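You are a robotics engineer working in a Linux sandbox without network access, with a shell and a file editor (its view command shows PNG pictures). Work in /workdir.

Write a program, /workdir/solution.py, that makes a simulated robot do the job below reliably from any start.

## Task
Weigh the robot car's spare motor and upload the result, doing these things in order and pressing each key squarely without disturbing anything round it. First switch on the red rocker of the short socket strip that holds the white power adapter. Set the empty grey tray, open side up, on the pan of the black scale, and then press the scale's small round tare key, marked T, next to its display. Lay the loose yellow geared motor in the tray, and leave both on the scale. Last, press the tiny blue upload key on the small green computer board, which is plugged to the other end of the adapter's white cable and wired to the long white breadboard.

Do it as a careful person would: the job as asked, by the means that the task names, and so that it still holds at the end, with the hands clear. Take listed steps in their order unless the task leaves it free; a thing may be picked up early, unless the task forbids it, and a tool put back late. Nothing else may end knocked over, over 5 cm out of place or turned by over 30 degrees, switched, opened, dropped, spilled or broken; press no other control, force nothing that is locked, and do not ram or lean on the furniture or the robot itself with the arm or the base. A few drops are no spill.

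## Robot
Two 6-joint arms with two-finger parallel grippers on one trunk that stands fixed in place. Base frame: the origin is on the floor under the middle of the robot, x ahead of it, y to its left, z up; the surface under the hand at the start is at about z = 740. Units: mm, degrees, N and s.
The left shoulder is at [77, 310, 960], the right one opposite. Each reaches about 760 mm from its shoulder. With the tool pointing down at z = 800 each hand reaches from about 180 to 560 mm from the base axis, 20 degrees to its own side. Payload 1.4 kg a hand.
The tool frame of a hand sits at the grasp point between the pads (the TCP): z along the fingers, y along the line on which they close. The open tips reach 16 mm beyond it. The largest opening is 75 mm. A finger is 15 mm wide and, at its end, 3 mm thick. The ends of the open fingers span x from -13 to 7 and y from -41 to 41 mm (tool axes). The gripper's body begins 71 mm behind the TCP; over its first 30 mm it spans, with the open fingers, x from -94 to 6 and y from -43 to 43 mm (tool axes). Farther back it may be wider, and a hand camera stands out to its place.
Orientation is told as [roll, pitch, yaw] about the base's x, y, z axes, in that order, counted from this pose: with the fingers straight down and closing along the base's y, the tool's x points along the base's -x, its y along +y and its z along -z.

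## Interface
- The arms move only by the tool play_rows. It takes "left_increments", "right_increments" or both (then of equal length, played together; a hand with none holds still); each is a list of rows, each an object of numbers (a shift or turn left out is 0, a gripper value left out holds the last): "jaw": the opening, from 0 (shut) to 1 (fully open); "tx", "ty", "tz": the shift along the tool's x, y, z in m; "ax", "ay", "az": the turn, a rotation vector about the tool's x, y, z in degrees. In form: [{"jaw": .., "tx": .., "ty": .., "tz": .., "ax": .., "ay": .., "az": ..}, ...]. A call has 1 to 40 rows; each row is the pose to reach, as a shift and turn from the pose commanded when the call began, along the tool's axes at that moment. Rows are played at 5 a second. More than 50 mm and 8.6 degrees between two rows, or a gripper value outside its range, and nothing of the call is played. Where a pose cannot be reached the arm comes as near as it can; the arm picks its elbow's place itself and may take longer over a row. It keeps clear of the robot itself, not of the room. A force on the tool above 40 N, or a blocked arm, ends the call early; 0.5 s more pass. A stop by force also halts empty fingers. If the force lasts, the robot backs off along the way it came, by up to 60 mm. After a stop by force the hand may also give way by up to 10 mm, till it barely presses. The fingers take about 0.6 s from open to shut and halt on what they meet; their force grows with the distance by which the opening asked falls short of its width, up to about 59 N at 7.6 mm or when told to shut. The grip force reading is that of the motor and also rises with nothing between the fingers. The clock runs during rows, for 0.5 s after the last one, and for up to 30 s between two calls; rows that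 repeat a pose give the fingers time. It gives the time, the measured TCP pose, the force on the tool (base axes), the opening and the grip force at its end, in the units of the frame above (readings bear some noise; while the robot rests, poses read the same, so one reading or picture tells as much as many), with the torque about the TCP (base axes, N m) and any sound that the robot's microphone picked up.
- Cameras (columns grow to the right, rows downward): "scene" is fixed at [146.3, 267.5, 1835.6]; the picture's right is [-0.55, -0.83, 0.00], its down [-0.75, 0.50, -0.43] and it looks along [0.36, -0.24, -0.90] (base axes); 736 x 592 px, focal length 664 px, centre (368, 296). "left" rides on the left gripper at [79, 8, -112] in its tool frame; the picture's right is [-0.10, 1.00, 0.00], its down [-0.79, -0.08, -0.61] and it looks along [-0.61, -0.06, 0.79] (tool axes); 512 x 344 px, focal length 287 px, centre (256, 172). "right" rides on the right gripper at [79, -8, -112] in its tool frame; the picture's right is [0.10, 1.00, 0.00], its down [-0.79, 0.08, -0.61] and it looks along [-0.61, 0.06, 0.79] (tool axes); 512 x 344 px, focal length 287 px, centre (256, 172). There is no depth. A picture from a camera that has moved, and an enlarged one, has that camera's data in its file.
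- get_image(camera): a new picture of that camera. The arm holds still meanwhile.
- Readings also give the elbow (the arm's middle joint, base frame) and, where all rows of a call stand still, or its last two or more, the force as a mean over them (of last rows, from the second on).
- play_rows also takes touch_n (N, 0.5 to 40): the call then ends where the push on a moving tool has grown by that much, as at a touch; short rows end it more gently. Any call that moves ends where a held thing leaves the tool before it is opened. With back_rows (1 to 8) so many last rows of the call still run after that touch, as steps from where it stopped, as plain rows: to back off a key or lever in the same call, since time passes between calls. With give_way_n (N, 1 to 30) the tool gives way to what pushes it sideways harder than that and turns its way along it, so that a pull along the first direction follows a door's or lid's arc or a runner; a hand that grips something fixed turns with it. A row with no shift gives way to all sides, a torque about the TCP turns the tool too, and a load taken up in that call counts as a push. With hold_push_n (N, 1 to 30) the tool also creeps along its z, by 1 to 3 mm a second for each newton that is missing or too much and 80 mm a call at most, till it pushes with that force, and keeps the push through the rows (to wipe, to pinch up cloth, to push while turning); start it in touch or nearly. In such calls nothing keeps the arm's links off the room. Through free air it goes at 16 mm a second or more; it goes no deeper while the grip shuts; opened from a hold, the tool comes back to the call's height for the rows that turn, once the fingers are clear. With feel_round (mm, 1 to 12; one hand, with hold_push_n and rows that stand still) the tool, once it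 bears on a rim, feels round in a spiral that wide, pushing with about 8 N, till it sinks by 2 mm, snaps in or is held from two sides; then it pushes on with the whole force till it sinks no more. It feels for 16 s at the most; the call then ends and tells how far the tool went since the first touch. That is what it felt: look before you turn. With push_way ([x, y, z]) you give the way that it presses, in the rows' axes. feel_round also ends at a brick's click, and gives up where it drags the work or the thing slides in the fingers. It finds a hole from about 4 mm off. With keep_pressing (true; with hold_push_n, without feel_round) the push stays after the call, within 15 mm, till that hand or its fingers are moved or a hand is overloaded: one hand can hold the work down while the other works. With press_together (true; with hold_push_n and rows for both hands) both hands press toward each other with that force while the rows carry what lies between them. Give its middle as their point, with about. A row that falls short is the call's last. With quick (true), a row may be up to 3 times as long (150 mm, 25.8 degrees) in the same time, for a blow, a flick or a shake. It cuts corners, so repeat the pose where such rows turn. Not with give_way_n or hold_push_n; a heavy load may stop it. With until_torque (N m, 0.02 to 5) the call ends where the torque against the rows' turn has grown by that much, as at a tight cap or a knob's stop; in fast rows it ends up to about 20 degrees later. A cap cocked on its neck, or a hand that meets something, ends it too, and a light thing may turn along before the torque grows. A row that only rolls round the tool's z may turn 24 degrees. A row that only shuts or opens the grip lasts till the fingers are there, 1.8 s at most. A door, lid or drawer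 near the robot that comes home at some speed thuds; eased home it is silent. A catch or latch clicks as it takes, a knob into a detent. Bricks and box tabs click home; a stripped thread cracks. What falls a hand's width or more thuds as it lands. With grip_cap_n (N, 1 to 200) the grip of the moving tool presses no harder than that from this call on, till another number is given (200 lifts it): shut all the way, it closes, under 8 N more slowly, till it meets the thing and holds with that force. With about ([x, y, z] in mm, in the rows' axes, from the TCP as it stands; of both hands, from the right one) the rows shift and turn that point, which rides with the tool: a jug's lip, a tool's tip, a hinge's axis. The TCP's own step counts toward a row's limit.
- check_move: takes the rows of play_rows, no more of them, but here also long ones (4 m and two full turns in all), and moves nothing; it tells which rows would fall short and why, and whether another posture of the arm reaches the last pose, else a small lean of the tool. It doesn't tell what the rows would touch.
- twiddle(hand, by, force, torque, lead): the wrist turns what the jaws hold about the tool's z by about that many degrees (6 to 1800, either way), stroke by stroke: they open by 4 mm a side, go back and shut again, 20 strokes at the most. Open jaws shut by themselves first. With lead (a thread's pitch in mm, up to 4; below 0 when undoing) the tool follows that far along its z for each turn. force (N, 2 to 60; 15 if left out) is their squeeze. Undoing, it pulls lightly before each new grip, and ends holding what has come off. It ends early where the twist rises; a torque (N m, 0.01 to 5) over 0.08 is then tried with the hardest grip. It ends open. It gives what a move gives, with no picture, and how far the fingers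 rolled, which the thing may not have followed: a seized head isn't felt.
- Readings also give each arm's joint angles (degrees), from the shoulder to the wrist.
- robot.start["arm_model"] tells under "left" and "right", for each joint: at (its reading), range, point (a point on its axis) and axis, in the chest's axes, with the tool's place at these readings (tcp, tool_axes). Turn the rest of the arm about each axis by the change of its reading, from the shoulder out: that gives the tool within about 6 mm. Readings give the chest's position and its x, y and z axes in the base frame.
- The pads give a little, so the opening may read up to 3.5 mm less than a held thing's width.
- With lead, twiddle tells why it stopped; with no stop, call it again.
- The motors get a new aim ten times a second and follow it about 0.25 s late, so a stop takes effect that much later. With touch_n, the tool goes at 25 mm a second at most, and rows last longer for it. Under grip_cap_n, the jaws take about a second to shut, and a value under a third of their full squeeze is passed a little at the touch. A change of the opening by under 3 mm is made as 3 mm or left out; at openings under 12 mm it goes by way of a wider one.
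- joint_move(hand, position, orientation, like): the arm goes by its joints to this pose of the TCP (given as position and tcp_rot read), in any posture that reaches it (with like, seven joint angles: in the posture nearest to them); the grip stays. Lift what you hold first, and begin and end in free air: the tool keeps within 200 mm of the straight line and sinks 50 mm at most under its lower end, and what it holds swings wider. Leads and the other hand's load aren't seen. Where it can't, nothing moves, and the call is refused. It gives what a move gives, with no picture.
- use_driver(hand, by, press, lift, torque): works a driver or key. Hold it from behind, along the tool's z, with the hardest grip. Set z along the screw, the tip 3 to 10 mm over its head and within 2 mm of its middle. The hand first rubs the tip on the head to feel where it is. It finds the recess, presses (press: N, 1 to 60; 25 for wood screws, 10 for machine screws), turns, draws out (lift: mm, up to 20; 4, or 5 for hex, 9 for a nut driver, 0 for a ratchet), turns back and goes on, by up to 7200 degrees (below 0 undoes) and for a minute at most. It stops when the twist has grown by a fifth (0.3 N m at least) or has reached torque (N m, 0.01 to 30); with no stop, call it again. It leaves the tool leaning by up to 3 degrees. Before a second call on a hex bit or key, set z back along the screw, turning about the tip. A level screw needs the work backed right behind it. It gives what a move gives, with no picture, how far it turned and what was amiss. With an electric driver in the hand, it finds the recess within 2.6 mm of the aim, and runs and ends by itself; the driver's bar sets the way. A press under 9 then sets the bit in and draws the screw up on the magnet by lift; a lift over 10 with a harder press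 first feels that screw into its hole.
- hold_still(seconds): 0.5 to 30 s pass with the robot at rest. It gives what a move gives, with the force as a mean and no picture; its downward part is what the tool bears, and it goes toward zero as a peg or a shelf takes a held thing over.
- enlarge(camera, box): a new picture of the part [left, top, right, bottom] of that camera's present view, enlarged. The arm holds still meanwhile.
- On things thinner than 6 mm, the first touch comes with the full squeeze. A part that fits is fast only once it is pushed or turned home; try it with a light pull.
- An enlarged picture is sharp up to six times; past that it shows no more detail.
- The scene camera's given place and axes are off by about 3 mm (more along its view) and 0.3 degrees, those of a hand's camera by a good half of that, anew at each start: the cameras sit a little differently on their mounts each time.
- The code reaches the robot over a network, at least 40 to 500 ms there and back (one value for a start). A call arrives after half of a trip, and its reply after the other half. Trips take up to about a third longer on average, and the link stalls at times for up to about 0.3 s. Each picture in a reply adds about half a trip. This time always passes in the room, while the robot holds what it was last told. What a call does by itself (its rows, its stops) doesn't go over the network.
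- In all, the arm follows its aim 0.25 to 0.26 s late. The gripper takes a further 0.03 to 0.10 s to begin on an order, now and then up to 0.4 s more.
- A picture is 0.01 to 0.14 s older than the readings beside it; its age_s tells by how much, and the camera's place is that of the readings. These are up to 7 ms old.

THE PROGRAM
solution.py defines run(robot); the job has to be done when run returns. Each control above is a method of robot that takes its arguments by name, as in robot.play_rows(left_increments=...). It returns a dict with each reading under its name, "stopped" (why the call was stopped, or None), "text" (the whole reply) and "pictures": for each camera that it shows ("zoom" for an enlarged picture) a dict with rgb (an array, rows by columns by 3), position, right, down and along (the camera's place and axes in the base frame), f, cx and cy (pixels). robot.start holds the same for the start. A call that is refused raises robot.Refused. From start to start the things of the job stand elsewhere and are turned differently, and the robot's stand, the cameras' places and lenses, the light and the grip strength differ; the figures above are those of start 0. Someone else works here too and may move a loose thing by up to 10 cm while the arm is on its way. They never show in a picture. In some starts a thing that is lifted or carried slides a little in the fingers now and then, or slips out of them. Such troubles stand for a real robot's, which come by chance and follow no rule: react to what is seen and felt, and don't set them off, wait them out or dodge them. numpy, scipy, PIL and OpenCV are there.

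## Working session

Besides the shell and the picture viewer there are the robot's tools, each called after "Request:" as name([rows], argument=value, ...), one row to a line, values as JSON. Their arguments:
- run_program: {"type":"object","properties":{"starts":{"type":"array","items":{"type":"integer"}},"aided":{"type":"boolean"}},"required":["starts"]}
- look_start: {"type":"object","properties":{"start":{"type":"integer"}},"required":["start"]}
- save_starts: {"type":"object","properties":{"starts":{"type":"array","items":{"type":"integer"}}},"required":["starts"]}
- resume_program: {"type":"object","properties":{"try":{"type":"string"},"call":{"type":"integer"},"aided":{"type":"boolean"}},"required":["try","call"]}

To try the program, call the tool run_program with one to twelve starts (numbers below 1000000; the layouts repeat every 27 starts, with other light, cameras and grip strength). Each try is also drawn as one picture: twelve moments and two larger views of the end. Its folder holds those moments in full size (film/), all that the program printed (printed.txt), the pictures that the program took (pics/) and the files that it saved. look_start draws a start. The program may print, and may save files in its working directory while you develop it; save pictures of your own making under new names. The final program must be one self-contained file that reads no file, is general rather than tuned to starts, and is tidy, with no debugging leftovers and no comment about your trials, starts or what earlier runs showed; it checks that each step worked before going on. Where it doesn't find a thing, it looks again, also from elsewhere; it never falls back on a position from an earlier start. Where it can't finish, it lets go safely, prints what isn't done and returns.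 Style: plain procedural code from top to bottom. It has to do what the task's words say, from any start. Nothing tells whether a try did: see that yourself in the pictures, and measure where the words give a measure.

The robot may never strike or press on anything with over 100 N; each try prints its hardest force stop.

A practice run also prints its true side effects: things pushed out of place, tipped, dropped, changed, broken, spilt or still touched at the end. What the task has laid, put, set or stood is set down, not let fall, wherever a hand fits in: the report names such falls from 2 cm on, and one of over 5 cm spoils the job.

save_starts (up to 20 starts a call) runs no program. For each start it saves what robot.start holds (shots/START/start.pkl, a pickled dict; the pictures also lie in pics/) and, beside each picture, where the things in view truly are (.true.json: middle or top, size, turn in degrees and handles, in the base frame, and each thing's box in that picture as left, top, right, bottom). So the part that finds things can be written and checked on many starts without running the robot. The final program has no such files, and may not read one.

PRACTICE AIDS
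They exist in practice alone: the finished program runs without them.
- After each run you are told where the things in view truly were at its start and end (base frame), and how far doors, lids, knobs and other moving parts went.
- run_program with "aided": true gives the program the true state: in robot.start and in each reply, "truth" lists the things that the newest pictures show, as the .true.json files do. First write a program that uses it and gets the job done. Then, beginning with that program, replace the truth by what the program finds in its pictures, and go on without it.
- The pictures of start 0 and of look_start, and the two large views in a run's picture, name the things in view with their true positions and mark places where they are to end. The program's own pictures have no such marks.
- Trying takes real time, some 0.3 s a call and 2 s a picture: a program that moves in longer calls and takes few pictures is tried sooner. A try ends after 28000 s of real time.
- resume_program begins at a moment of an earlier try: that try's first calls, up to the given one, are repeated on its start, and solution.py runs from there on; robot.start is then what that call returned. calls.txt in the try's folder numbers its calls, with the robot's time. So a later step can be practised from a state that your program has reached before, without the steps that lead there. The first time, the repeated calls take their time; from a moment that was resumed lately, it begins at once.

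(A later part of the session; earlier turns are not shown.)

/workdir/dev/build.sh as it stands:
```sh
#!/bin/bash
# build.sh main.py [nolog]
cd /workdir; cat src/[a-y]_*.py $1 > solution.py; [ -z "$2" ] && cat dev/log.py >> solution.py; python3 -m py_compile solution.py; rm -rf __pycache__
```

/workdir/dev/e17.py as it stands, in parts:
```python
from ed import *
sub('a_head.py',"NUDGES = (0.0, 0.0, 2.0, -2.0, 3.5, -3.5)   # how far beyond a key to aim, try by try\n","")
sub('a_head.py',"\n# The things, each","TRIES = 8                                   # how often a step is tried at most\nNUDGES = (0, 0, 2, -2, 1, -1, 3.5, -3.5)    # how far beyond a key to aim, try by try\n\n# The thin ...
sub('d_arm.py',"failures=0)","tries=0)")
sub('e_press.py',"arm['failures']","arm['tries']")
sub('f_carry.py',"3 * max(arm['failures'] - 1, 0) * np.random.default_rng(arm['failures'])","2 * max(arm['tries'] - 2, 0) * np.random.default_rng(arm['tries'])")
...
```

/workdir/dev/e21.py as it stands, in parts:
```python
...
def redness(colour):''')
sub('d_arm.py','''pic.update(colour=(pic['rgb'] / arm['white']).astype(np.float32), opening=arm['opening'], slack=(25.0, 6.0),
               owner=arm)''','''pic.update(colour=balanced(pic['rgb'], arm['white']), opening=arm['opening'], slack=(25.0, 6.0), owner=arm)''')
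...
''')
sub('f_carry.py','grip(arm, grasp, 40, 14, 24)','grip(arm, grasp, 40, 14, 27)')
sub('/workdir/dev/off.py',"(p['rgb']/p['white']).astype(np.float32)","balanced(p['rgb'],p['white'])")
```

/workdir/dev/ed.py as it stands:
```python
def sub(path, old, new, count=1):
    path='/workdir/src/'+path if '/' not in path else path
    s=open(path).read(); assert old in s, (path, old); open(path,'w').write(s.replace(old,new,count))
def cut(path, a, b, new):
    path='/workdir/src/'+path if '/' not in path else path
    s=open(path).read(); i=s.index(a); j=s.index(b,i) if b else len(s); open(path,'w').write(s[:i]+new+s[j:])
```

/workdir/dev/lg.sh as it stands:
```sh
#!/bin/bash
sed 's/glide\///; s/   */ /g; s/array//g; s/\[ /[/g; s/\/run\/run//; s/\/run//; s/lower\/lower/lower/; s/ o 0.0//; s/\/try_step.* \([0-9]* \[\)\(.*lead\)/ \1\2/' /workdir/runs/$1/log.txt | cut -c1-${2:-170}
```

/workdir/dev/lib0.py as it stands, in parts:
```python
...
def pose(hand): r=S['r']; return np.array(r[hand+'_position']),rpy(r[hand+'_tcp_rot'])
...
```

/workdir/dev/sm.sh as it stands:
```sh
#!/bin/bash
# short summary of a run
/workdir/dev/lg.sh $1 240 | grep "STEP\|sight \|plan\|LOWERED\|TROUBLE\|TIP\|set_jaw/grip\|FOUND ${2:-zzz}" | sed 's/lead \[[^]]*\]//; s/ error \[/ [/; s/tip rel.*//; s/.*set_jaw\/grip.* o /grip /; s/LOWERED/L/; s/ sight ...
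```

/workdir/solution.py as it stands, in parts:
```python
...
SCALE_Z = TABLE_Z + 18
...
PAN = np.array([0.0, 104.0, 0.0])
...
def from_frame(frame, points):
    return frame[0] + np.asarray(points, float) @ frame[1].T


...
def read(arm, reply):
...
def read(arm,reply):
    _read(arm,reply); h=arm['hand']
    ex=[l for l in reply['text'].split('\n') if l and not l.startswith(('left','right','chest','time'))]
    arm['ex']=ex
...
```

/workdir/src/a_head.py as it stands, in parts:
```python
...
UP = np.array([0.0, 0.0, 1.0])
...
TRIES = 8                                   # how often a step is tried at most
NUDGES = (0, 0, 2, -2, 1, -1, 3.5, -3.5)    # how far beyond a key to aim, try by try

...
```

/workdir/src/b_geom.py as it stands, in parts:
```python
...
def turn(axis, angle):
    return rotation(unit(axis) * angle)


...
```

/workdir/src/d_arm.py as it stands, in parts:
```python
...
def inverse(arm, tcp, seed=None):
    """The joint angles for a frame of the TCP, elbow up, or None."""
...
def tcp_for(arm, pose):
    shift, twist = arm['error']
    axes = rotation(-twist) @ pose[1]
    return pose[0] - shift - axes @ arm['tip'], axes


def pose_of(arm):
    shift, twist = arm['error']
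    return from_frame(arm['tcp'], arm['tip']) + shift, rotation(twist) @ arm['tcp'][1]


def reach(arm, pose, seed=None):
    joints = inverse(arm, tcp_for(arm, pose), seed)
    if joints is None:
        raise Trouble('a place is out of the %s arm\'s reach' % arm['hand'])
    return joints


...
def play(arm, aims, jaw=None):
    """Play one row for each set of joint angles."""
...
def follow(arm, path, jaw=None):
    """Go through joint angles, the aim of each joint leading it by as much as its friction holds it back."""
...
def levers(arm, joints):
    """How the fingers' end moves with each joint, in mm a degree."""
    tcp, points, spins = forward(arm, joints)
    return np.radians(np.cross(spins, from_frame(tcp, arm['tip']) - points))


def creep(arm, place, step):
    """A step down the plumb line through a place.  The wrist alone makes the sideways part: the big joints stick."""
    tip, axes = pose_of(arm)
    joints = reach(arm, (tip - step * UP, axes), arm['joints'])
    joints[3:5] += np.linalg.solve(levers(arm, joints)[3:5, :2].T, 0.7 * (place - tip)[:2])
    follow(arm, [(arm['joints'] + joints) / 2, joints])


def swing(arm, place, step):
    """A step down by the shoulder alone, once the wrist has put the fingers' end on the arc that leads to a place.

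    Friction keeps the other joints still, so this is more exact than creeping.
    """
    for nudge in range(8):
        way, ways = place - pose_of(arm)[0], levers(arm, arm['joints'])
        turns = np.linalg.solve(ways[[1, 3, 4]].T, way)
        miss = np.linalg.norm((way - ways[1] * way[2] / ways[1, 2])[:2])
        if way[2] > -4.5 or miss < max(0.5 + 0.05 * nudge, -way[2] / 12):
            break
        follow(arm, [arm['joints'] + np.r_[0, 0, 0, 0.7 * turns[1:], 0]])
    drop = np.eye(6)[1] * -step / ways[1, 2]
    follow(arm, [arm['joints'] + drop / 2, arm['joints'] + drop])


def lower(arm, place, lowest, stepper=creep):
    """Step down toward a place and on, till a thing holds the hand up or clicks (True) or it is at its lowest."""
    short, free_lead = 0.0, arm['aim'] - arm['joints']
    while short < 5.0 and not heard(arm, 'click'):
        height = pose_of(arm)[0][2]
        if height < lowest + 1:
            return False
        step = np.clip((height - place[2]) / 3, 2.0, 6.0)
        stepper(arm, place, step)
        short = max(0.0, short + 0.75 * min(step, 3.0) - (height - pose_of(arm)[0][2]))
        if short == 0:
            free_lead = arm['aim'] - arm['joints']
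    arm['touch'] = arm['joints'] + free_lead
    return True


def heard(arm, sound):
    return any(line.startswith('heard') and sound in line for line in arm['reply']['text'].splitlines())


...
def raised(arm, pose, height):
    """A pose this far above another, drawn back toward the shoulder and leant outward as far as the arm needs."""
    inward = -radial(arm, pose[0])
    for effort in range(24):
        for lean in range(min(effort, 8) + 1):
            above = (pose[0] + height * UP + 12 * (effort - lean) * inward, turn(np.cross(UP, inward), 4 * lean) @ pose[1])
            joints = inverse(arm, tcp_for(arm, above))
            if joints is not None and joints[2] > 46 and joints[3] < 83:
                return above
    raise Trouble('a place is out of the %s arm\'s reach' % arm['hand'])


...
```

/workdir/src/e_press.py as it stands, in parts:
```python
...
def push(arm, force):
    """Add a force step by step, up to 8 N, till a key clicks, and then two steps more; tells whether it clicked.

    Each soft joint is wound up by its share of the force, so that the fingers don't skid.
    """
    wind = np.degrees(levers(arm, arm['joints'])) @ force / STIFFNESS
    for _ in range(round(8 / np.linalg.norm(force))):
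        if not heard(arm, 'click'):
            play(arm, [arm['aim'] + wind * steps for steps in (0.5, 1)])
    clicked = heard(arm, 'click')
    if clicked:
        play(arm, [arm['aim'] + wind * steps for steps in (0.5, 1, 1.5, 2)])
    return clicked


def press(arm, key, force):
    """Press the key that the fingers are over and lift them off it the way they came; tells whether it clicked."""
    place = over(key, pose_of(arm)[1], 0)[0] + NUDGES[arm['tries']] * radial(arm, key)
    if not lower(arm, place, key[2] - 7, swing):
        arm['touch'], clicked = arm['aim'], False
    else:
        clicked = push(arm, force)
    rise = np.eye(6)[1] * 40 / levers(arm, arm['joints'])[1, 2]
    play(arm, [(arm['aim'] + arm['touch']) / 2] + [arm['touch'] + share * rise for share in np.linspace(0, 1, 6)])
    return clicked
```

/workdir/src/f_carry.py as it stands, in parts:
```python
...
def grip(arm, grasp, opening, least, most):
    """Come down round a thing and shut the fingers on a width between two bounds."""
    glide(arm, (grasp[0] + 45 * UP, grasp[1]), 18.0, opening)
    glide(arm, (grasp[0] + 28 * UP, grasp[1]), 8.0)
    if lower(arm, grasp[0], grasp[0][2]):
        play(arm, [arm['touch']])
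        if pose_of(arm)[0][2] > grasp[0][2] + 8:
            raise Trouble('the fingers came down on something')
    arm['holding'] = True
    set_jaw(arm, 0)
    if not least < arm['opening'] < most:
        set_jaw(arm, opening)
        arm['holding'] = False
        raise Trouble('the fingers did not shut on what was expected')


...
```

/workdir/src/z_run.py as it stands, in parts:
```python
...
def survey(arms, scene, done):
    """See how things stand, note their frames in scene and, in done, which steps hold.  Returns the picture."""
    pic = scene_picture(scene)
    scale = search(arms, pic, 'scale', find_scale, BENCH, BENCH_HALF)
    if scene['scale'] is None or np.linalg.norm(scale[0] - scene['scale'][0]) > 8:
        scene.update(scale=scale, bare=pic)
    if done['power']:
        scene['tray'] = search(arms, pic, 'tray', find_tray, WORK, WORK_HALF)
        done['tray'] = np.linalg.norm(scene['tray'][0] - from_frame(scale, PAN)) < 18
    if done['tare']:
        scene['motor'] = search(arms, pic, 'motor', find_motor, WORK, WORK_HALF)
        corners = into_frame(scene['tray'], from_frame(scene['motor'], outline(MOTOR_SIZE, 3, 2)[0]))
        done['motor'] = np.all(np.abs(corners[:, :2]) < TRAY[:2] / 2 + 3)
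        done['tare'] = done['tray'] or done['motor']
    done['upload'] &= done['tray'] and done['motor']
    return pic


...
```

```bash
cd /workdir/dev && ./sm.sh 034_start25 "\(motor\|tray\)" | sed 's/ \[[-0-9. ]\{22,\}\]//g'; ./lg.sh 034_start25 175 | grep -B14 -A4 "TROUBLE.*row 1" | cut -c1-175
```

```text
STEP power| TIP left [-1.2 -0.8 14.3]|s 6.4 |s 1.3 | L True [-0.1 -0.5 -4. ]| FOUND tray [392.5 -2.5 740. ] 0|
STEP tray| TIP right [1.1 -0.7 17.3]|s 6.6 |s 0.4 | plan [392.5 -2.5 740. ] 0 [-73.5 0. 6. ] y [-1. 0. 0.] z [0. 0.2 -1. ] goal [585.9 -101.6 758. ] -0 spin -0 1.0s|s 3.7 |s None |s None |s None |TROUBLE Troublethe right hand camera does not find a thing where it was seen| FOUND tray [412.5 60. 740. ] 0|
STEP tray|s 3.0 | plan [412.5 60. 740. ] 0 [-73.5 0. 6. ] y [-1. 0. 0.] z [0. 0.2 -1. ] goal [585.9 -101.6 758. ] -0 spin -0 1.6s|s 4.4 |s 3.6 | L False [-0.7 -0.8 -0.8]|grip 2.2 |TROUBLE Troubledev abort| L True [3. 1.1 -24.5]| FOUND tray [460. 17.5 751.5] 0|
STEP tray|s 0.3 | plan [460. 17.5 751.5] 0 [-73.5 0. 6. ] y [-1. 0. 0.] z [0. 0.2 -1. ] goal [585.9 -101.6 758. ] -0 spin -0 1.2s| L False [-2.1 -0.3 -1. ]|grip 2.3 | L True [-0.2 -0.4 -0.4]| FOUND tray [590. -97.5 758. ] 0|
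STEP tare|s 1.3 |s 1.9 | L True [-2.2 -1. -2.1]| FOUND tray [590. -97.5 758. ] 0| FOUND motor [305.1 -239. 740. ] 58|
STEP motor| plan [305.1 -239. 740. ] 58 [3. 0. 5.] y [0. 1. 0.] z [0.4 0. -0.9] goal [578. -97.5 760. ] 45 spin -13 2.6s|s 10.4 |s 4.6 | L False [-0.2 -0.8 -0.3]|grip 17.4 |TROUBLE Troubledev abort| L False [-3.3 -0.5 -35.2]| FOUND tray [590. -97.5 758. ] 0| FOUND motor [329. -229.9 740. ] 59|
STEP motor| plan [329. -229.9 740. ] 59 [3. 0. 5.] y [0. 1. 0.] z [0. 0. -1.] goal [345. -64. 740.] 60 spin 1 0.5s|s 5.5 |s 1.8 | L False [-0.4 -0.5 -0.3]|grip 17.6 | L True [-0.4 -0.7 -3.4]| FOUND tray [590. -97.5 758. ] 0| FOUND motor [347.1 -68.9 740. ] 60|
STEP motor| plan [347.1 -68.9 740. ] 60 [3. 0. 5.] y [0. 1. 0.] z [0.4 0. -0.9] goal [578. -97.5 760. ] 45 spin -15 2.3s|s 8.0 |s 1.9 | L False [-1.2 -1.1 1. ]|grip 17.6 | L True [1.7 0.5 -2.1]| FOUND tray [587.5 -95. 758. ] 0| FOUND motor [581.1 -96.8 760. ] 45|
STEP upload|s 3.7 |s 1.0 | L True [9.6 1.1 29.3]|TROUBLE Refusedrow 1 steps farther than a row can; nothing moved| FOUND tray [590. -95. 758.] 0| FOUND motor [581.1 -96.8 760. ] 45|
STEP upload|s 1.1 |s 0.7 | L True [0.2 -1.2 -1.2]| FOUND tray [590. -95. 758.] 0| FOUND motor [581.1 -96.8 760. ] 45|
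 sight 1.0 error [-4.9 2. 0.4 -1.7 0.5 2.8] tip rel [16.1 11. 37.7]
 lower to [747. -367.6 756.2] tilt 52 q [0.2 72.8 53.8 1.7 96.6 -83.7]
400.8 r swing/lower 1 [8.3 2.4 29.5] lead [0.17 0.92 -0.64 -0.13 0.28 0.24] F [5.2 0. -1.9] 
401.6 r swing/lower 1 [8.1 1.9 29.1] lead [0.18 0.88 -0.63 -0.27 0.73 0.05] F [-3.8 0.4 2. ] 
402.7 r swing/lower 2 [9.6 1.1 29.3] lead [0.14 0.98 -0.2 0.16 0.28 0.06] F [0.7 0. 2.2] 
 LOWERED True [9.6 1.1 29.3]
 pic 51
404.1 r push/press/upload 2 [2.8 1.7 13.7] lead [0.08 0.77 0.09 0.51 -0.11 0.3 ] F [-3.9 -1.5 2.5] 
405.2 r push/press/upload 2 [-6.5 1.8 -4.2] lead [0.12 0.5 0.61 -0.07 -0.27 0.27] F [-8. -0.3 2.7] 
406.2 r push/press/upload 2 [-9. -0.1 -8.1] lead [0.33 1.19 0.42 1.73 -0.43 0.36] F [-7.8 0.3 3.4] 
407.3 r push/press/upload 2 [-9.3 2.7 -8.8] lead [0.06 1.89 0.63 3.48 -0.9 0.54] F [3.8 -0.2 3. ] 
408.4 r push/press/upload 2 [-9.6 2.6 -9.8] lead [0.08 2.41 1.41 4.56 -1.19 0.8 ] F [-3.5 -0.4 4.9] 
409.5 r push/press/upload 2 [-10. 3. -10.5] lead [0.02 3.09 1.65 6.31 -1.64 1.12] F [1.9 -0.6 6.2] 
409.5 r press/upload 7 [-10. 3. -10.5] lead [0.02 3.09 1.65 6.31 -1.64 1.12] F [1.9 -0.6 6.2] 
TROUBLE Refused('row 1 steps farther than a row can; nothing moved')
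412.3 r withdraw/park 10 [-30.9 7.5 32.7] lead [0.04 -0.88 -1.04 0.77 -0.06 0.45] F [2.8 -1. -2.5] 
414.8 r withdraw/park 9 [-21.5 3.4 160.9] lead [0.17 -0.91 -0.55 0.43 0.21 -0.23] F [5.3 0.3 -1.4] 
416.2 r travel [264.2 -448.3 1000.1] [-30.2 6. 89.9 84.7 90.3 -30.6] lead [-0.09 -0.44 0.3 -0.51 -0.27 0.31] 
 scenepic 52
```

```bash
cd /workdir/dev && cat > e22.py <<'EOF'
from ed import *
cut('d_arm.py','def creep(','def heard(','''def creep(arm, place, step):
    """A step down the plumb line through a place; tells how far the fingers sank.

    The wrist alone makes the sideways part: the big joints stick.
    """
    tip, axes = pose_of(arm)
    joints = reach(arm, (tip - step * UP, axes), arm['joints'])
    joints[3:5] += np.linalg.solve(levers(arm, joints)[3:5, :2].T, 0.7 * (place - tip)[:2])
    follow(arm, [(arm['joints'] + joints) / 2, joints])
    return tip[2] - pose_of(arm)[0][2]


def swing(arm, place, step):
    """A step down by the shoulder alone, on the arc that leads to a place; tells how far the fingers sank.

    The wrist first puts them on that arc.  Friction keeps the other joints still, so this is more exact than creeping.
    """
    for nudge in range(8):
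        way, ways = place - pose_of(arm)[0], levers(arm, arm['joints'])
        turns = np.linalg.solve(ways[[1, 3, 4]].T, way)
        miss = np.linalg.norm((way - ways[1] * way[2] / ways[1, 2])[:2])
        if way[2] > -4.5 or miss < max(0.5 + 0.05 * nudge, -way[2] / 12):
            break
        follow(arm, [arm['joints'] + np.r_[0, 0, 0, 0.7 * turns[1:], 0]])
    height, drop = pose_of(arm)[0][2], np.eye(6)[1] * -step / ways[1, 2]
    follow(arm, [arm['joints'] + drop / 2, arm['joints'] + drop])
    return height - pose_of(arm)[0][2]


def above(arm, place):
    return pose_of(arm)[0][2] - place[2]


def lower(arm, place, lowest, stepper=creep):
    """Step down toward a place and on, till a thing holds the hand up or clicks (True) or it is at its lowest."""
    short, free_lead = 0.0, arm['aim'] - arm['joints']
    while short < (5.0 if above(arm, place) < CLOSE else 10.0) and not heard(arm, 'click'):
        if pose_of(arm)[0][2] < lowest + 1:
            return False
        step = np.clip(above(arm, place) / 3, 2.0, 6.0)
        short = max(0.0, short + 0.75 * min(step, 3.0) - max(stepper(arm, place, step), 0.0))
        if short == 0:
            free_lead = arm['aim'] - arm['joints']
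    arm['touch'] = arm['joints'] + free_lead
    return True


''')
sub('d_arm.py','''            above = (pose[0] + height * UP + 12 * (effort - lean) * inward, turn(np.cross(UP, inward), 4 * lean) @ pose[1])
            joints = inverse(arm, tcp_for(arm, above))
            if joints is not None and joints[2] > 46 and joints[3] < 83:
                return above
''','''            place = pose[0] + height * UP + 12 * (effort - lean) * inward
            axes = turn(np.cross(UP, inward), 4 * lean) @ pose[1]
            joints = inverse(arm, tcp_for(arm, (place, axes)))
            if joints is not None and joints[2] > 46 and joints[3] < 83:
                return place, axes
''')
sub('a_head.py','''NUDGES =''','''CLOSE = 8.0                                 # a touch higher than this above a target is on something else
NUDGES =''')
sub('f_carry.py','if pose_of(arm)[0][2] > grasp[0][2] + 8:','if above(arm, grasp[0]) > CLOSE:')
cut('e_press.py','''    if not lower(arm, place, key[2] - 7, swing):''','''    return clicked

''' if False else None,'''    touched = lower(arm, place, key[2] - 7, swing)
    touch = arm['touch'] if touched else arm['aim']
    clicked = touched and above(arm, key) < CLOSE and push(arm, force)
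    rise = np.eye(6)[1] * 40 / levers(arm, arm['joints'])[1, 2]
    play(arm, [*np.linspace(arm['aim'], touch, 4)[1:], *np.linspace(touch, touch + rise, 6)[1:]])
    return clicked


''')
EOF
python3 e22.py; tail -22 ../src/e_press.py; grep -n "above" ../src/*.py | grep -v '"""'
```

```text
    """
    wind = np.degrees(levers(arm, arm['joints'])) @ force / STIFFNESS
    for _ in range(round(8 / np.linalg.norm(force))):
        if not heard(arm, 'click'):
            play(arm, [arm['aim'] + wind * steps for steps in (0.5, 1)])
    clicked = heard(arm, 'click')
    if clicked:
        play(arm, [arm['aim'] + wind * steps for steps in (0.5, 1, 1.5, 2)])
    return clicked


def press(arm, key, force):
    """Press the key that the fingers are over and lift them off it the way they came; tells whether it clicked."""
    place = over(key, pose_of(arm)[1], 0)[0] + NUDGES[arm['tries']] * radial(arm, key)
    touched = lower(arm, place, key[2] - 7, swing)
    touch = arm['touch'] if touched else arm['aim']
    clicked = touched and above(arm, key) < CLOSE and push(arm, force)
    rise = np.eye(6)[1] * 40 / levers(arm, arm['joints'])[1, 2]
    play(arm, [*np.linspace(arm['aim'], touch, 4)[1:], *np.linspace(touch, touch + rise, 6)[1:]])
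    return clicked


../src/a_head.py:21:CLOSE = 8.0                                 # a touch higher than this above a target is on something else
../src/a_head.py:55:STAND_X, STAND_Z = 178.0, 875.0             # the hand has to stay ahead of or above the robot's stand
../src/d_arm.py:178:def above(arm, place):
../src/d_arm.py:185:    while short < (5.0 if above(arm, place) < CLOSE else 10.0) and not heard(arm, 'click'):
../src/d_arm.py:188:        step = np.clip(above(arm, place) / 3, 2.0, 6.0)
../src/e_press.py:104:    clicked = touched and above(arm, key) < CLOSE and push(arm, force)
../src/f_carry.py:100:        if above(arm, grasp[0]) > CLOSE:
```

```bash
cd /workdir && dev/build.sh src/z_run.py
```

```text
(no output)
```

Request:
run_program(starts=[56,57,60,63,65,67,70,80], aided=true)

```text
start 56: the program ran to its end; ended at 245 s after 199 calls; force stops 0; side effects: none; picture: runs/035_start56/film.png
truly, at the start (base frame, mm): short socket rail switch middle [619.0, 235.0, 784.0], turned to -12.0 degrees (shut -12.0, open 12.0); grey recycling tray middle [336.0, 25.0, 751.0], turned 74.0 degrees; kitchen scale pan top [540.0, -52.0, 758.0], turned 0.0 degrees; kitchen scale tare button middle [595.0, -156.0, 759.0], slid to -0.0 (shut 0.0, open 2.0); geared motor middle [295.0, -215.0, 751.0], turned -160.0 degrees; grey recycling tray floor top [336.0, 25.0, 742.0], turned 74.0 degrees; kitchen scale middle [540.0, -70.0, 749.0], turned 0.0 degrees; marker pen middle [430.0, -340.0, 749.0], turned -70.0 degrees
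truly, at the end (base frame, mm): short socket rail switch middle [621.0, 235.0, 784.0], turned to 12.0 degrees (shut -12.0, open 12.0); grey recycling tray middle [538.0, -60.0, 769.0], turned 9.0 degrees; kitchen scale pan top [540.0, -52.0, 758.0], turned 0.0 degrees; kitchen scale tare button middle [595.0, -156.0, 759.0], slid to -0.0 (shut 0.0, open 2.0); geared motor middle [510.0, -72.0, 773.0], turned -166.0 degrees; grey recycling tray floor top [538.0, -60.0, 760.0], turned 9.0 degrees; pliers middle [427.0, -520.0, 748.0], turned -98.0 degrees; marker pen middle [430.0, -340.0, 749.0], turned -70.0 degrees; insulating tape middle [490.0, -690.0, 749.0], turned -90.0 degrees; empty tape core middle [435.0, -755.0, 749.0], turned -90.0 degrees
truly, parts that move: short socket rail switch turns from -12 (shut) to 12 (open) degrees: -12 at the start, -12 to 12 on the way, 12 at the end; kitchen scale tare button slides from 0 (shut) to 2 (open) mm: -0 at the start, -0 to 2 on the way, -0 at the end; upload button slides from 0 (shut) to 1 (open) mm: -0 at the start, -0 to 1 on the way, -0 at the end
The motor is weighed and the result uploaded.

start 57: the program ran to its end; ended at 256 s after 215 calls; force stops 0; side effects: none; picture: runs/035_start57/film.png
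truly, at the start (base frame, mm): short socket rail switch middle [619.0, 285.0, 784.0], turned to -12.0 degrees (shut -12.0, open 12.0); grey recycling tray middle [364.0, -58.0, 751.0], turned 110.0 degrees; kitchen scale pan top [540.0, -2.0, 758.0], turned 0.0 degrees; kitchen scale tare button middle [595.0, -106.0, 759.0], slid to -0.0 (shut 0.0, open 2.0); geared motor middle [260.0, -75.0, 751.0], turned -8.0 degrees; grey recycling tray floor top [364.0, -58.0, 742.0], turned 110.0 degrees; marker pen middle [430.0, -290.0, 749.0], turned -70.0 degrees; kitchen scale middle [540.0, -20.0, 749.0], turned 0.0 degrees
truly, at the end (base frame, mm): short socket rail switch middle [621.0, 285.0, 784.0], turned to 12.0 degrees (shut -12.0, open 12.0); grey recycling tray middle [537.0, 2.0, 769.0], turned 179.0 degrees; kitchen scale pan top [540.0, -2.0, 758.0], turned 0.0 degrees; kitchen scale tare button middle [595.0, -106.0, 759.0], slid to -0.0 (shut 0.0, open 2.0); geared motor middle [537.0, -1.0, 773.0], turned -31.0 degrees; grey recycling tray floor top [537.0, 2.0, 760.0], turned 179.0 degrees; pliers middle [427.0, -470.0, 748.0], turned -98.0 degrees; marker pen middle [430.0, -290.0, 749.0], turned -70.0 degrees; insulating tape middle [490.0, -640.0, 749.0], turned -90.0 degrees; empty tape core middle [435.0, -705.0, 749.0], turned -90.0 degrees
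truly, parts that move: short socket rail switch turns from -12 (shut) to 12 (open) degrees: -12 at the start, -12 to 12 on the way, 12 at the end; kitchen scale tare button slides from 0 (shut) to 2 (open) mm: -0 at the start, -0 to 2 on the way, -0 at the end; upload button slides from 0 (shut) to 1 (open) mm: -0 at the start, -0 to 1 on the way, -0 at the end
Trouble: the right hand camera does not find a thing where it was seen
The motor is weighed and the result uploaded.

start 60: the program ran to its end; ended at 306 s after 202 calls; force stops 0; side effects: none; picture: runs/035_start60/film.png
truly, at the start (base frame, mm): short socket rail switch middle [619.0, 285.0, 784.0], turned to -12.0 degrees (shut -12.0, open 12.0); grey recycling tray middle [256.0, 76.0, 751.0], turned 78.0 degrees; kitchen scale pan top [540.0, -2.0, 758.0], turned 0.0 degrees; kitchen scale tare button middle [595.0, -106.0, 759.0], slid to -0.0 (shut 0.0, open 2.0); geared motor middle [492.0, -166.0, 751.0], turned 87.0 degrees; grey recycling tray floor top [256.0, 76.0, 742.0], turned 78.0 degrees; marker pen middle [430.0, -290.0, 749.0], turned -70.0 degrees; kitchen scale middle [540.0, -20.0, 749.0], turned 0.0 degrees; pliers middle [427.0, -470.0, 748.0], turned -98.0 degrees
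truly, at the end (base frame, mm): short socket rail switch middle [621.0, 285.0, 784.0], turned to 12.0 degrees (shut -12.0, open 12.0); grey recycling tray middle [555.0, -7.0, 769.0], turned 21.0 degrees; kitchen scale pan top [540.0, -2.0, 758.0], turned 0.0 degrees; kitchen scale tare button middle [595.0, -106.0, 759.0], slid to -0.0 (shut 0.0, open 2.0); geared motor middle [532.0, -19.0, 773.0], turned 90.0 degrees; grey recycling tray floor top [555.0, -7.0, 760.0], turned 21.0 degrees; pliers middle [427.0, -470.0, 748.0], turned -98.0 degrees; marker pen middle [430.0, -290.0, 749.0], turned -70.0 degrees; insulating tape middle [490.0, -640.0, 749.0], turned -90.0 degrees; empty tape core middle [435.0, -705.0, 749.0], turned -90.0 degrees
truly, parts that move: short socket rail switch turns from -12 (shut) to 12 (open) degrees: -12 at the start, -12 to 12 on the way, 12 at the end; kitchen scale tare button slides from 0 (shut) to 2 (open) mm: -0 at the start, -0 to 2 on the way, -0 at the end; upload button slides from 0 (shut) to 1 (open) mm: -0 at the start, -0 to 1 on the way, -0 at the end
The motor is weighed and the result uploaded.

start 63: the program ran to its end; ended at 280 s after 199 calls; force stops 0; side effects: none; picture: runs/035_start63/film.png
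truly, at the start (base frame, mm): short socket rail switch middle [619.0, 235.0, 784.0], turned to -12.0 degrees (shut -12.0, open 12.0); grey recycling tray middle [313.0, 39.0, 751.0], turned 142.0 degrees; kitchen scale pan top [540.0, -52.0, 758.0], turned 0.0 degrees; kitchen scale tare button middle [595.0, -156.0, 759.0], slid to -0.0 (shut 0.0, open 2.0); geared motor middle [310.0, -224.0, 751.0], turned -113.0 degrees; grey recycling tray floor top [313.0, 39.0, 742.0], turned 142.0 degrees; marker pen middle [430.0, -340.0, 749.0], turned -70.0 degrees; kitchen scale middle [540.0, -70.0, 749.0], turned 0.0 degrees
truly, at the end (base frame, mm): short socket rail switch middle [621.0, 235.0, 784.0], turned to 12.0 degrees (shut -12.0, open 12.0); grey recycling tray middle [545.0, -53.0, 769.0], turned -180.0 degrees; kitchen scale pan top [540.0, -52.0, 758.0], turned 0.0 degrees; kitchen scale tare button middle [595.0, -156.0, 759.0], slid to -0.0 (shut 0.0, open 2.0); geared motor middle [534.0, -54.0, 773.0], turned -105.0 degrees; grey recycling tray floor top [545.0, -53.0, 760.0], turned -180.0 degrees; pliers middle [427.0, -520.0, 748.0], turned -98.0 degrees; marker pen middle [430.0, -340.0, 749.0], turned -70.0 degrees; insulating tape middle [490.0, -690.0, 749.0], turned -90.0 degrees; empty tape core middle [435.0, -755.0, 749.0], turned -90.0 degrees
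truly, parts that move: short socket rail switch turns from -12 (shut) to 12 (open) degrees: -12 at the start, -12 to 12 on the way, 12 at the end; kitchen scale tare button slides from 0 (shut) to 2 (open) mm: -0 at the start, -0 to 2 on the way, -0 at the end; upload button slides from 0 (shut) to 1 (open) mm: -0 at the start, -0 to 1 on the way, -0 at the end
The motor is weighed and the result uploaded.

start 65: the program ran to its end; ended at 230 s after 198 calls; force stops 0; side effects: none; picture: runs/035_start65/film.png
truly, at the start (base frame, mm): short socket rail switch middle [619.0, 235.0, 784.0], turned to -12.0 degrees (shut -12.0, open 12.0); grey recycling tray middle [364.0, -99.0, 751.0], turned 80.0 degrees; kitchen scale pan top [540.0, -52.0, 758.0], turned 0.0 degrees; kitchen scale tare button middle [595.0, -156.0, 759.0], slid to -0.0 (shut 0.0, open 2.0); geared motor middle [501.0, -227.0, 751.0], turned -149.0 degrees; grey recycling tray floor top [364.0, -99.0, 742.0], turned 80.0 degrees; marker pen middle [430.0, -340.0, 749.0], turned -70.0 degrees; kitchen scale middle [540.0, -70.0, 749.0], turned 0.0 degrees
truly, at the end (base frame, mm): short socket rail switch middle [621.0, 235.0, 784.0], turned to 12.0 degrees (shut -12.0, open 12.0); grey recycling tray middle [544.0, -59.0, 769.0], turned -179.0 degrees; kitchen scale pan top [540.0, -52.0, 758.0], turned 0.0 degrees; kitchen scale tare button middle [595.0, -156.0, 759.0], slid to -0.0 (shut 0.0, open 2.0); geared motor middle [525.0, -67.0, 773.0], turned -135.0 degrees; grey recycling tray floor top [544.0, -59.0, 760.0], turned -179.0 degrees; pliers middle [427.0, -520.0, 748.0], turned -98.0 degrees; marker pen middle [430.0, -340.0, 749.0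], turned -70.0 degrees; insulating tape middle [490.0, -690.0, 749.0], turned -90.0 degrees; empty tape core middle [435.0, -755.0, 749.0], turned -90.0 degrees
truly, parts that move: short socket rail switch turns from -12 (shut) to 12 (open) degrees: -12 at the start, -12 to 12 on the way, 12 at the end; kitchen scale tare button slides from 0 (shut) to 2 (open) mm: -0 at the start, -0 to 2 on the way, -0 at the end; upload button slides from 0 (shut) to 1 (open) mm: -0 at the start, -0 to 1 on the way, -0 at the end
The motor is weighed and the result uploaded.

start 67: the program ran to its end; ended at 259 s after 214 calls; force stops 0; side effects: none; picture: runs/035_start67/film.png
truly, at the start (base frame, mm): short socket rail switch middle [619.0, 285.0, 784.0], turned to -12.0 degrees (shut -12.0, open 12.0); grey recycling tray middle [262.0, -48.0, 751.0], turned 88.0 degrees; kitchen scale pan top [540.0, -2.0, 758.0], turned 0.0 degrees; kitchen scale tare button middle [595.0, -106.0, 759.0], slid to -0.0 (shut 0.0, open 2.0); geared motor middle [410.0, -155.0, 751.0], turned 59.0 degrees; grey recycling tray floor top [262.0, -48.0, 742.0], turned 88.0 degrees; marker pen middle [430.0, -290.0, 749.0], turned -70.0 degrees; kitchen scale middle [540.0, -20.0, 749.0], turned 0.0 degrees
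truly, at the end (base frame, mm): short socket rail switch middle [621.0, 285.0, 784.0], turned to 12.0 degrees (shut -12.0, open 12.0); grey recycling tray middle [541.0, -8.0, 769.0], turned 10.0 degrees; kitchen scale pan top [540.0, -2.0, 758.0], turned 0.0 degrees; kitchen scale tare button middle [595.0, -106.0, 759.0], slid to -0.0 (shut 0.0, open 2.0); geared motor middle [540.0, -11.0, 773.0], turned 105.0 degrees; grey recycling tray floor top [541.0, -8.0, 760.0], turned 10.0 degrees; pliers middle [427.0, -470.0, 748.0], turned -98.0 degrees; marker pen middle [430.0, -290.0, 749.0], turned -70.0 degrees; insulating tape middle [490.0, -640.0, 749.0], turned -90.0 degrees; empty tape core middle [435.0, -705.0, 749.0], turned -90.0 degrees
truly, parts that move: short socket rail switch turns from -12 (shut) to 12 (open) degrees: -12 at the start, -12 to 12 on the way, 12 at the end; kitchen scale tare button slides from 0 (shut) to 2 (open) mm: -0 at the start, -0 to 2 on the way, -0 at the end; upload button slides from 0 (shut) to 1 (open) mm: -0 at the start, -0 to 1 on the way, -0 at the end
The motor is weighed and the result uploaded.

start 70: the program ran to its end; ended at 239 s after 188 calls; force stops 0; side effects: none; picture: runs/035_start70/film.png
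truly, at the start (base frame, mm): short socket rail switch middle [619.0, 235.0, 784.0], turned to -12.0 degrees (shut -12.0, open 12.0); grey recycling tray middle [256.0, -37.0, 751.0], turned -91.0 degrees; kitchen scale pan top [540.0, -52.0, 758.0], turned 0.0 degrees; kitchen scale tare button middle [595.0, -156.0, 759.0], slid to -0.0 (shut 0.0, open 2.0); geared motor middle [224.0, -220.0, 751.0], turned -131.0 degrees; grey recycling tray floor top [256.0, -37.0, 742.0], turned -91.0 degrees; marker pen middle [430.0, -340.0, 749.0], turned -70.0 degrees; kitchen scale middle [540.0, -70.0, 749.0], turned 0.0 degrees
truly, at the end (base frame, mm): short socket rail switch middle [621.0, 235.0, 784.0], turned to 12.0 degrees (shut -12.0, open 12.0); grey recycling tray middle [546.0, -55.0, 769.0], turned -170.0 degrees; kitchen scale pan top [540.0, -52.0, 758.0], turned 0.0 degrees; kitchen scale tare button middle [595.0, -156.0, 759.0], slid to -0.0 (shut 0.0, open 2.0); geared motor middle [521.0, -58.0, 773.0], turned 46.0 degrees; grey recycling tray floor top [546.0, -55.0, 760.0], turned -170.0 degrees; pliers middle [427.0, -520.0, 748.0], turned -98.0 degrees; marker pen middle [430.0, -340.0, 749.0], turned -70.0 degrees; insulating tape middle [490.0, -690.0, 749.0], turned -90.0 degrees; empty tape core middle [435.0, -755.0, 749.0], turned -90.0 degrees
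truly, parts that move: short socket rail switch turns from -12 (shut) to 12 (open) degrees: -12 at the start, -12 to 12 on the way, 12 at the end; kitchen scale tare button slides from 0 (shut) to 2 (open) mm: -0 at the start, -0 to 2 on the way, -0 at the end; upload button slides from 0 (shut) to 1 (open) mm: -0 at the start, -0 to 1 on the way, -0 at the end
The motor is weighed and the result uploaded.

start 80: the program ran to its end; ended at 308 s after 200 calls; force stops 0; side effects: none; picture: runs/035_start80/film.png
truly, at the start (base frame, mm): short socket rail switch middle [619.0, 235.0, 784.0], turned to -12.0 degrees (shut -12.0, open 12.0); grey recycling tray middle [347.0, -23.0, 751.0], turned -90.0 degrees; kitchen scale pan top [540.0, -52.0, 758.0], turned 0.0 degrees; kitchen scale tare button middle [595.0, -156.0, 759.0], slid to -0.0 (shut 0.0, open 2.0); geared motor middle [291.0, -150.0, 751.0], turned 156.0 degrees; grey recycling tray floor top [347.0, -23.0, 742.0], turned -90.0 degrees; kitchen scale middle [540.0, -70.0, 749.0], turned 0.0 degrees; marker pen middle [430.0, -340.0, 749.0], turned -70.0 degrees
truly, at the end (base frame, mm): short socket rail switch middle [621.0, 235.0, 784.0], turned to 12.0 degrees (shut -12.0, open 12.0); grey recycling tray middle [550.0, -58.0, 769.0], turned 0.0 degrees; kitchen scale pan top [540.0, -52.0, 758.0], turned 0.0 degrees; kitchen scale tare button middle [595.0, -156.0, 759.0], slid to -0.0 (shut 0.0, open 2.0); geared motor middle [526.0, -59.0, 773.0], turned -135.0 degrees; grey recycling tray floor top [550.0, -58.0, 760.0], turned 0.0 degrees; pliers middle [427.0, -520.0, 748.0], turned -98.0 degrees; marker pen middle [430.0, -340.0, 749.0], turned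 -70.0 degrees; insulating tape middle [490.0, -690.0, 749.0], turned -90.0 degrees; empty tape core middle [435.0, -755.0, 749.0], turned -90.0 degrees
truly, parts that move: short socket rail switch turns from -12 (shut) to 12 (open) degrees: -12 at the start, -12 to 12 on the way, 12 at the end; kitchen scale tare button slides from 0 (shut) to 2 (open) mm: -0 at the start, -0 to 2 on the way, -0 at the end; upload button slides from 0 (shut) to 1 (open) mm: -0 at the start, -0 to 1 on the way, -0 at the end
The motor is weighed and the result uploaded.
```

```bash
cd /workdir/dev && ./sm.sh 035_start57 "\(motor\|tray\)" | sed 's/ \[[-0-9. ]\{22,\}\]//g'; ./sm.sh 035_start60 "\(tray\)" | head -3; for n in 56 57 60 63 65 67 70 80; do echo -n "$n: "; grep LOWERED ../runs/035_start$n/log.txt | sed 's/LOWERED //; s/  */ /g; s/rue//; s/alse//' | tr '\n' ' '; echo; done; ls ../runs/035_start60/film | tail -3
```

```text
STEP power| TIP left [0.2 -1.8 16.3]|s 3.7 |s 0.5 | L True [0.7 -0.4 -2.8]| FOUND tray [360. -57.5 740. ] 108|
STEP tray| TIP right [0.7 -0.2 13.2]|s 7.4 |s 1.1 | plan [360. -57.5 740. ] 108 [73.5 0. 6. ] y [1. -0. 0.] z [-0. -0.2 -1. ] goal [538.8 -2.7 758. ] 180 spin 72 0.8s|s 3.0 |s 2.4 | L False [-2.7 -1.6 0.1]|grip 2.3 | L True [0.2 -0.7 -0.9]| FOUND tray [537.5 -2.5 758. ] 0|
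STEP tare|s 2.5 |s 4.2 | L True [0.8 -0.4 -2.2]| FOUND tray [537.5 -2.5 758. ] 0| FOUND motor [258.2 -74.2 740. ] 82|
STEP motor| plan [258.2 -74.2 740. ] 82 [3. 0. 5.] y [0. 1. 0.] z [0.4 0. -0.9] goal [537.5 -2.5 760. ] 60 spin -22 2.1s|s None |s None |s None |TROUBLE Troublethe right hand camera does not find a thing where it was seen| FOUND tray [537.5 -2.5 758. ] 0| FOUND motor [342.6 -112.2 740. ] 117|
STEP motor| plan [342.6 -112.2 740. ] 117 [3. 0. 5.] y [0. 1. 0.] z [0.4 0. -0.9] goal [537.5 -2.5 760. ] 60 spin -57 4.1s|s 13.7 |s 5.9 |s 1.8 | L True [-1.4 -1. 1.2]|grip 17.5 | L True [2.6 1.9 -1.7]| FOUND tray [532.5 5. 758. ] 0| FOUND motor [534.4 -2.8 760. ] 58|
STEP upload|s 7.4 |s 1.2 | L True [0.4 -1.7 -0.6]| FOUND tray [532.5 5. 758. ] 0| FOUND motor [534.4 -2.8 760. ] 58|

STEP power| TIP left [-5.2 1.1 17.4]|s 7.4 [-6.7 3.3 -0.3 -1. 0.2 -1.3] |s 2.5 [-6.1 5.8 -0.4 -1.2 0.4 -1. ] | L True [0.2 0.1 -3.7]| FOUND tray [250. 85. 740.] 76|
STEP tray| TIP right [2. 0.6 14.8]|s 20.4 [-8.4 18.6 0.7 0.5 -3.4 -2.5] |s 1.0 [-8.8 17.7 0.6 0.5 -3.8 -2.6] | plan [250. 85. 740.] 76 [-73.5 0. 6. ] y [1. -0. 0.] z [0. 0.2 -1. ] goal [535.7 6.2 758. ] 20 spin -56 0.4s|s 12.4 [-11.1 23.4 -10.1 0.4 -4.3 -5. ] |s 2.2 [-12.7 23.9 -11.7 0.7 -4.7 -4.7] |s 4.9 [-11. 19.8 -9.5 0.2 -4.7 -4.7] | L False [-0.9 -1.1 -0.2]|grip 2.2 | L True [-0.2 1.1 2.8]| FOUND tray [542.5 2.5 758. ] 20|
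56:  T [ 0.8 -1.1 -3.1]  F [-0.5 -0.4 -1.5]  T [ 1.5 -0.1 -3.6]  T [-0.3 0.8 -2.8]  F [-2.4 -0.5 -2.3]  T [ 0.9 1. -2.7]  T [-0.4 -0.7 -1.7] 
57:  T [ 0.7 -0.4 -2.8]  F [-2.7 -1.6 0.1]  T [ 0.2 -0.7 -0.9]  T [ 0.8 -0.4 -2.2]  T [-1.4 -1. 1.2]  T [ 2.6 1.9 -1.7]  T [ 0.4 -1.7 -0.6] 
60:  T [ 0.2 0.1 -3.7]  F [-0.9 -1.1 -0.2]  T [-0.2 1.1 2.8]  T [-1.3 0.9 -1.8]  T [-0.9 0.1 2.4]  T [ 1. 0.6 -2.7]  T [ 0.2 0.4 -1.8] 
63:  T [-0.5 0.1 -1.4]  F [-0.2 0.3 0. ]  T [ 0.8 -0.7 6.8]  T [-1.4 -1.2 -3.5]  F [-0.2 0.4 -0.6]  T [ 1.8 0.9 -3.6]  T [ 0.5 0. -0.6] 
65:  T [ 0.2 -0.5 -2.5]  F [0.8 0.7 0. ]  T [ 0.6 -0. -1. ]  T [ 0.8 0.8 -2.5]  F [-1.5 -0.9 0.9]  T [ 2.3 0. -2.1]  T [-0.1 -0.1 -1.4] 
67:  T [ 0.2 -0.5 -3.3]  F [-1. -1.3 0.5]  T [ 1. 1.2 -2.2]  T [-0.1 -0.9 -1. ]  T [-1.7 -1.1 1.8]  T [ 0.6 1. -0.8]  T [-2.4 0. -2.5] 
70:  T [ 0.3 0.3 -3.1]  F [-2.6 -1.2 -0.4]  T [ 0.9 1. -2.8]  T [-1.2 -0.4 -1.8]  F [-2.9 -0.7 -1.7]  T [ 2. -0.6 -1.5]  T [ 1.2 0.4 -0.6] 
80:  T [ 0.8 0.1 -4.5]  F [ 0. 0.2 -0.6]  T [ 0.6 0.3 -5.9]  T [-2.6 -0.5 -2.9]  F [-1.1 -0.5 -0.4]  T [ 1.4 0.6 -2.2]  T [-2.6 -0. -4.1] 
09_228s.png
10_268s.png
11_306s.png
```

View /workdir/runs/035_start60/film.png

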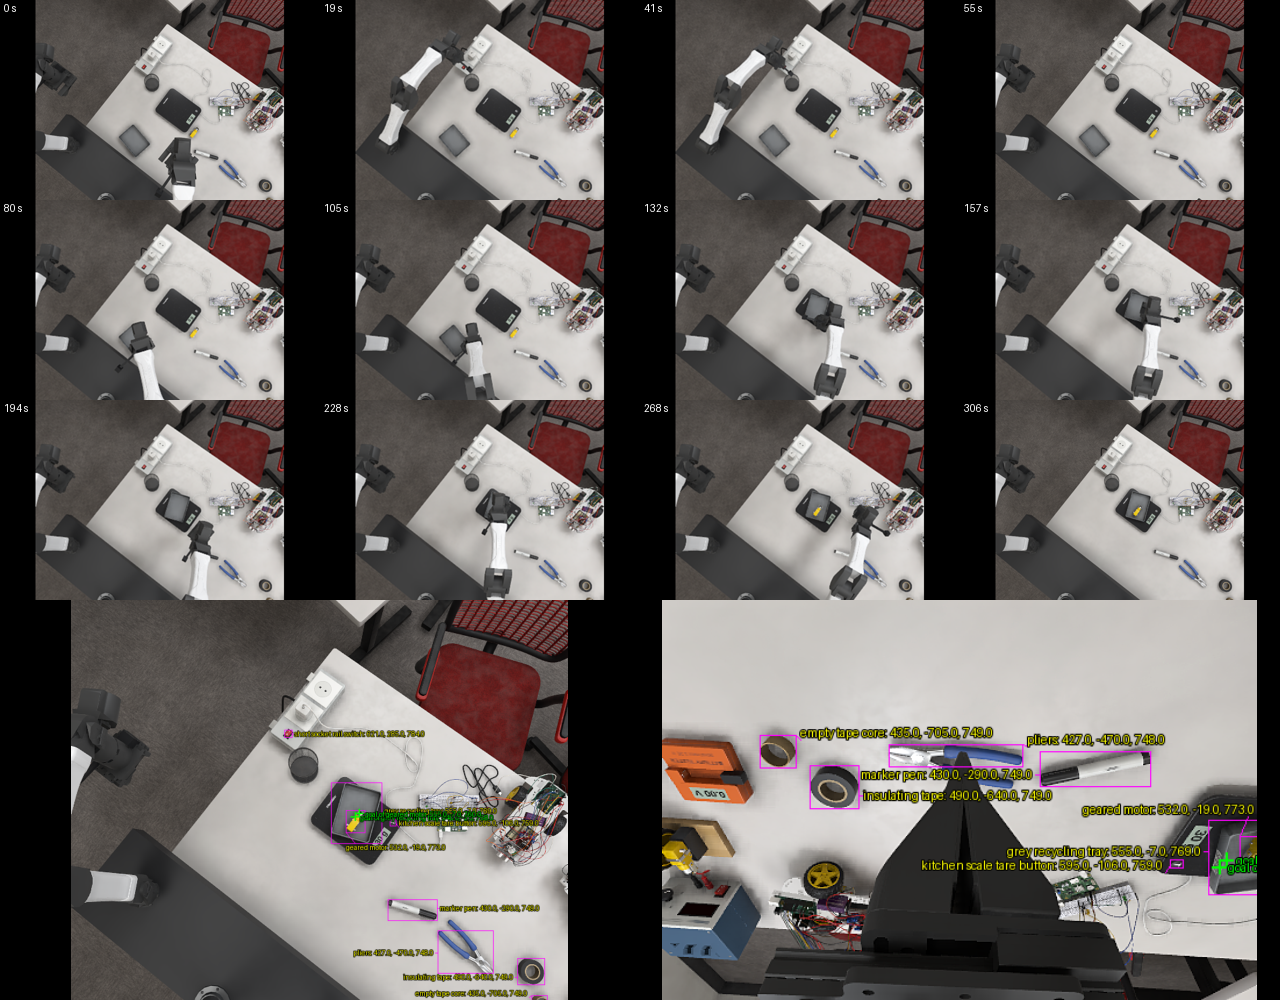

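```bash
cd /workdir/dev && python3 - <<'EOF'
from ed import *
sub('z_run.py',"""        done['tray'] = np.linalg.norm(scene['tray'][0] - from_frame(scale, PAN)) < 18
""","""        off_centre = np.linalg.norm(scene['tray'][0] - from_frame(scale, PAN))
        done['tray'] = scene['tray'][0][2] == SCALE_Z and off_centre < (28 if done['tray'] else 18)
""")
EOF
cd .. && dev/build.sh src/z_run.py nolog && awk 'length>120{print NR": "$0}' solution.py; python3 - <<'EOF'
import ast,re,collections
s=open('/workdir/solution.py').read(); t=ast.parse(s)
names=collections.Counter(n.id for n in ast.walk(t) if isinstance(n,ast.Name) and isinstance(n.ctx,ast.Load))
for n in t.body:
    if isinstance(n,(ast.FunctionDef,ast.ClassDef)) and not names[n.name]: print('unused',n.name)
    if isinstance(n,ast.Assign):
        for m in ast.walk(n.targets[0]):
            if isinstance(m,ast.Name) and not names[m.id]: print('unused',m.id)
for f in ast.walk(t):
    if isinstance(f,ast.FunctionDef):
        loads={n.id for n in ast.walk(f) if isinstance(n,ast.Name) and isinstance(n.ctx,ast.Load)}
        for a in [a.arg for a in f.args.args]+[n.id for n in ast.walk(f) if isinstance(n,ast.Name) and isinstance(n.ctx,ast.Store)]:
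            if a not in loads and a!='_': print('unused in',f.name,a)
print(len(s.splitlines()), [i for i,l in enumerate(s.split('\n')) if l.startswith(('def ','# ---')) and s.split('\n')[i-1]!='' ], re.findall(r'\n\n\n\n+',s))
EOF
grep -n "^# -----" solution.py
```

```text
598:     arm['lens'].update({name: pic[name] for name in ('f', 'cx', 'cy')}, position=into_frame(arm['tcp'], pic['position']))
886:     """The steepest tool that reaches a key with ease: leaning away from the shoulder, the long edge of its end level."""
960:              (place + abs(lean) / 6 * UP, turn(UP, yaw + side) @ rotation([lean, 0, 0]) @ rotation([0, pitch, 0]) @ DOWN))
1097:                 holds.append((cost + abs(aside) / 8 + finger_cost(pic, level, held_pose(tray, hold), [outer], 30), hold))
unused run
unused in fit_scale cells
unused in tray_model eye
unused in find_rocker scene
unused in find_scale scene
unused in clearance place
1347 [263] []
63:# ---------------------------------------------------------------- geometry
120:# ---------------------------------------------------------------- pictures
264:# ---------------------------------------------------------------- finding the things in a picture
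508:# ---------------------------------------------------------------- the arms
768:# ---------------------------------------------------------------- looking
883:# ---------------------------------------------------------------- pressing keys
947:# ---------------------------------------------------------------- moving things
1169:# ---------------------------------------------------------------- the job
```

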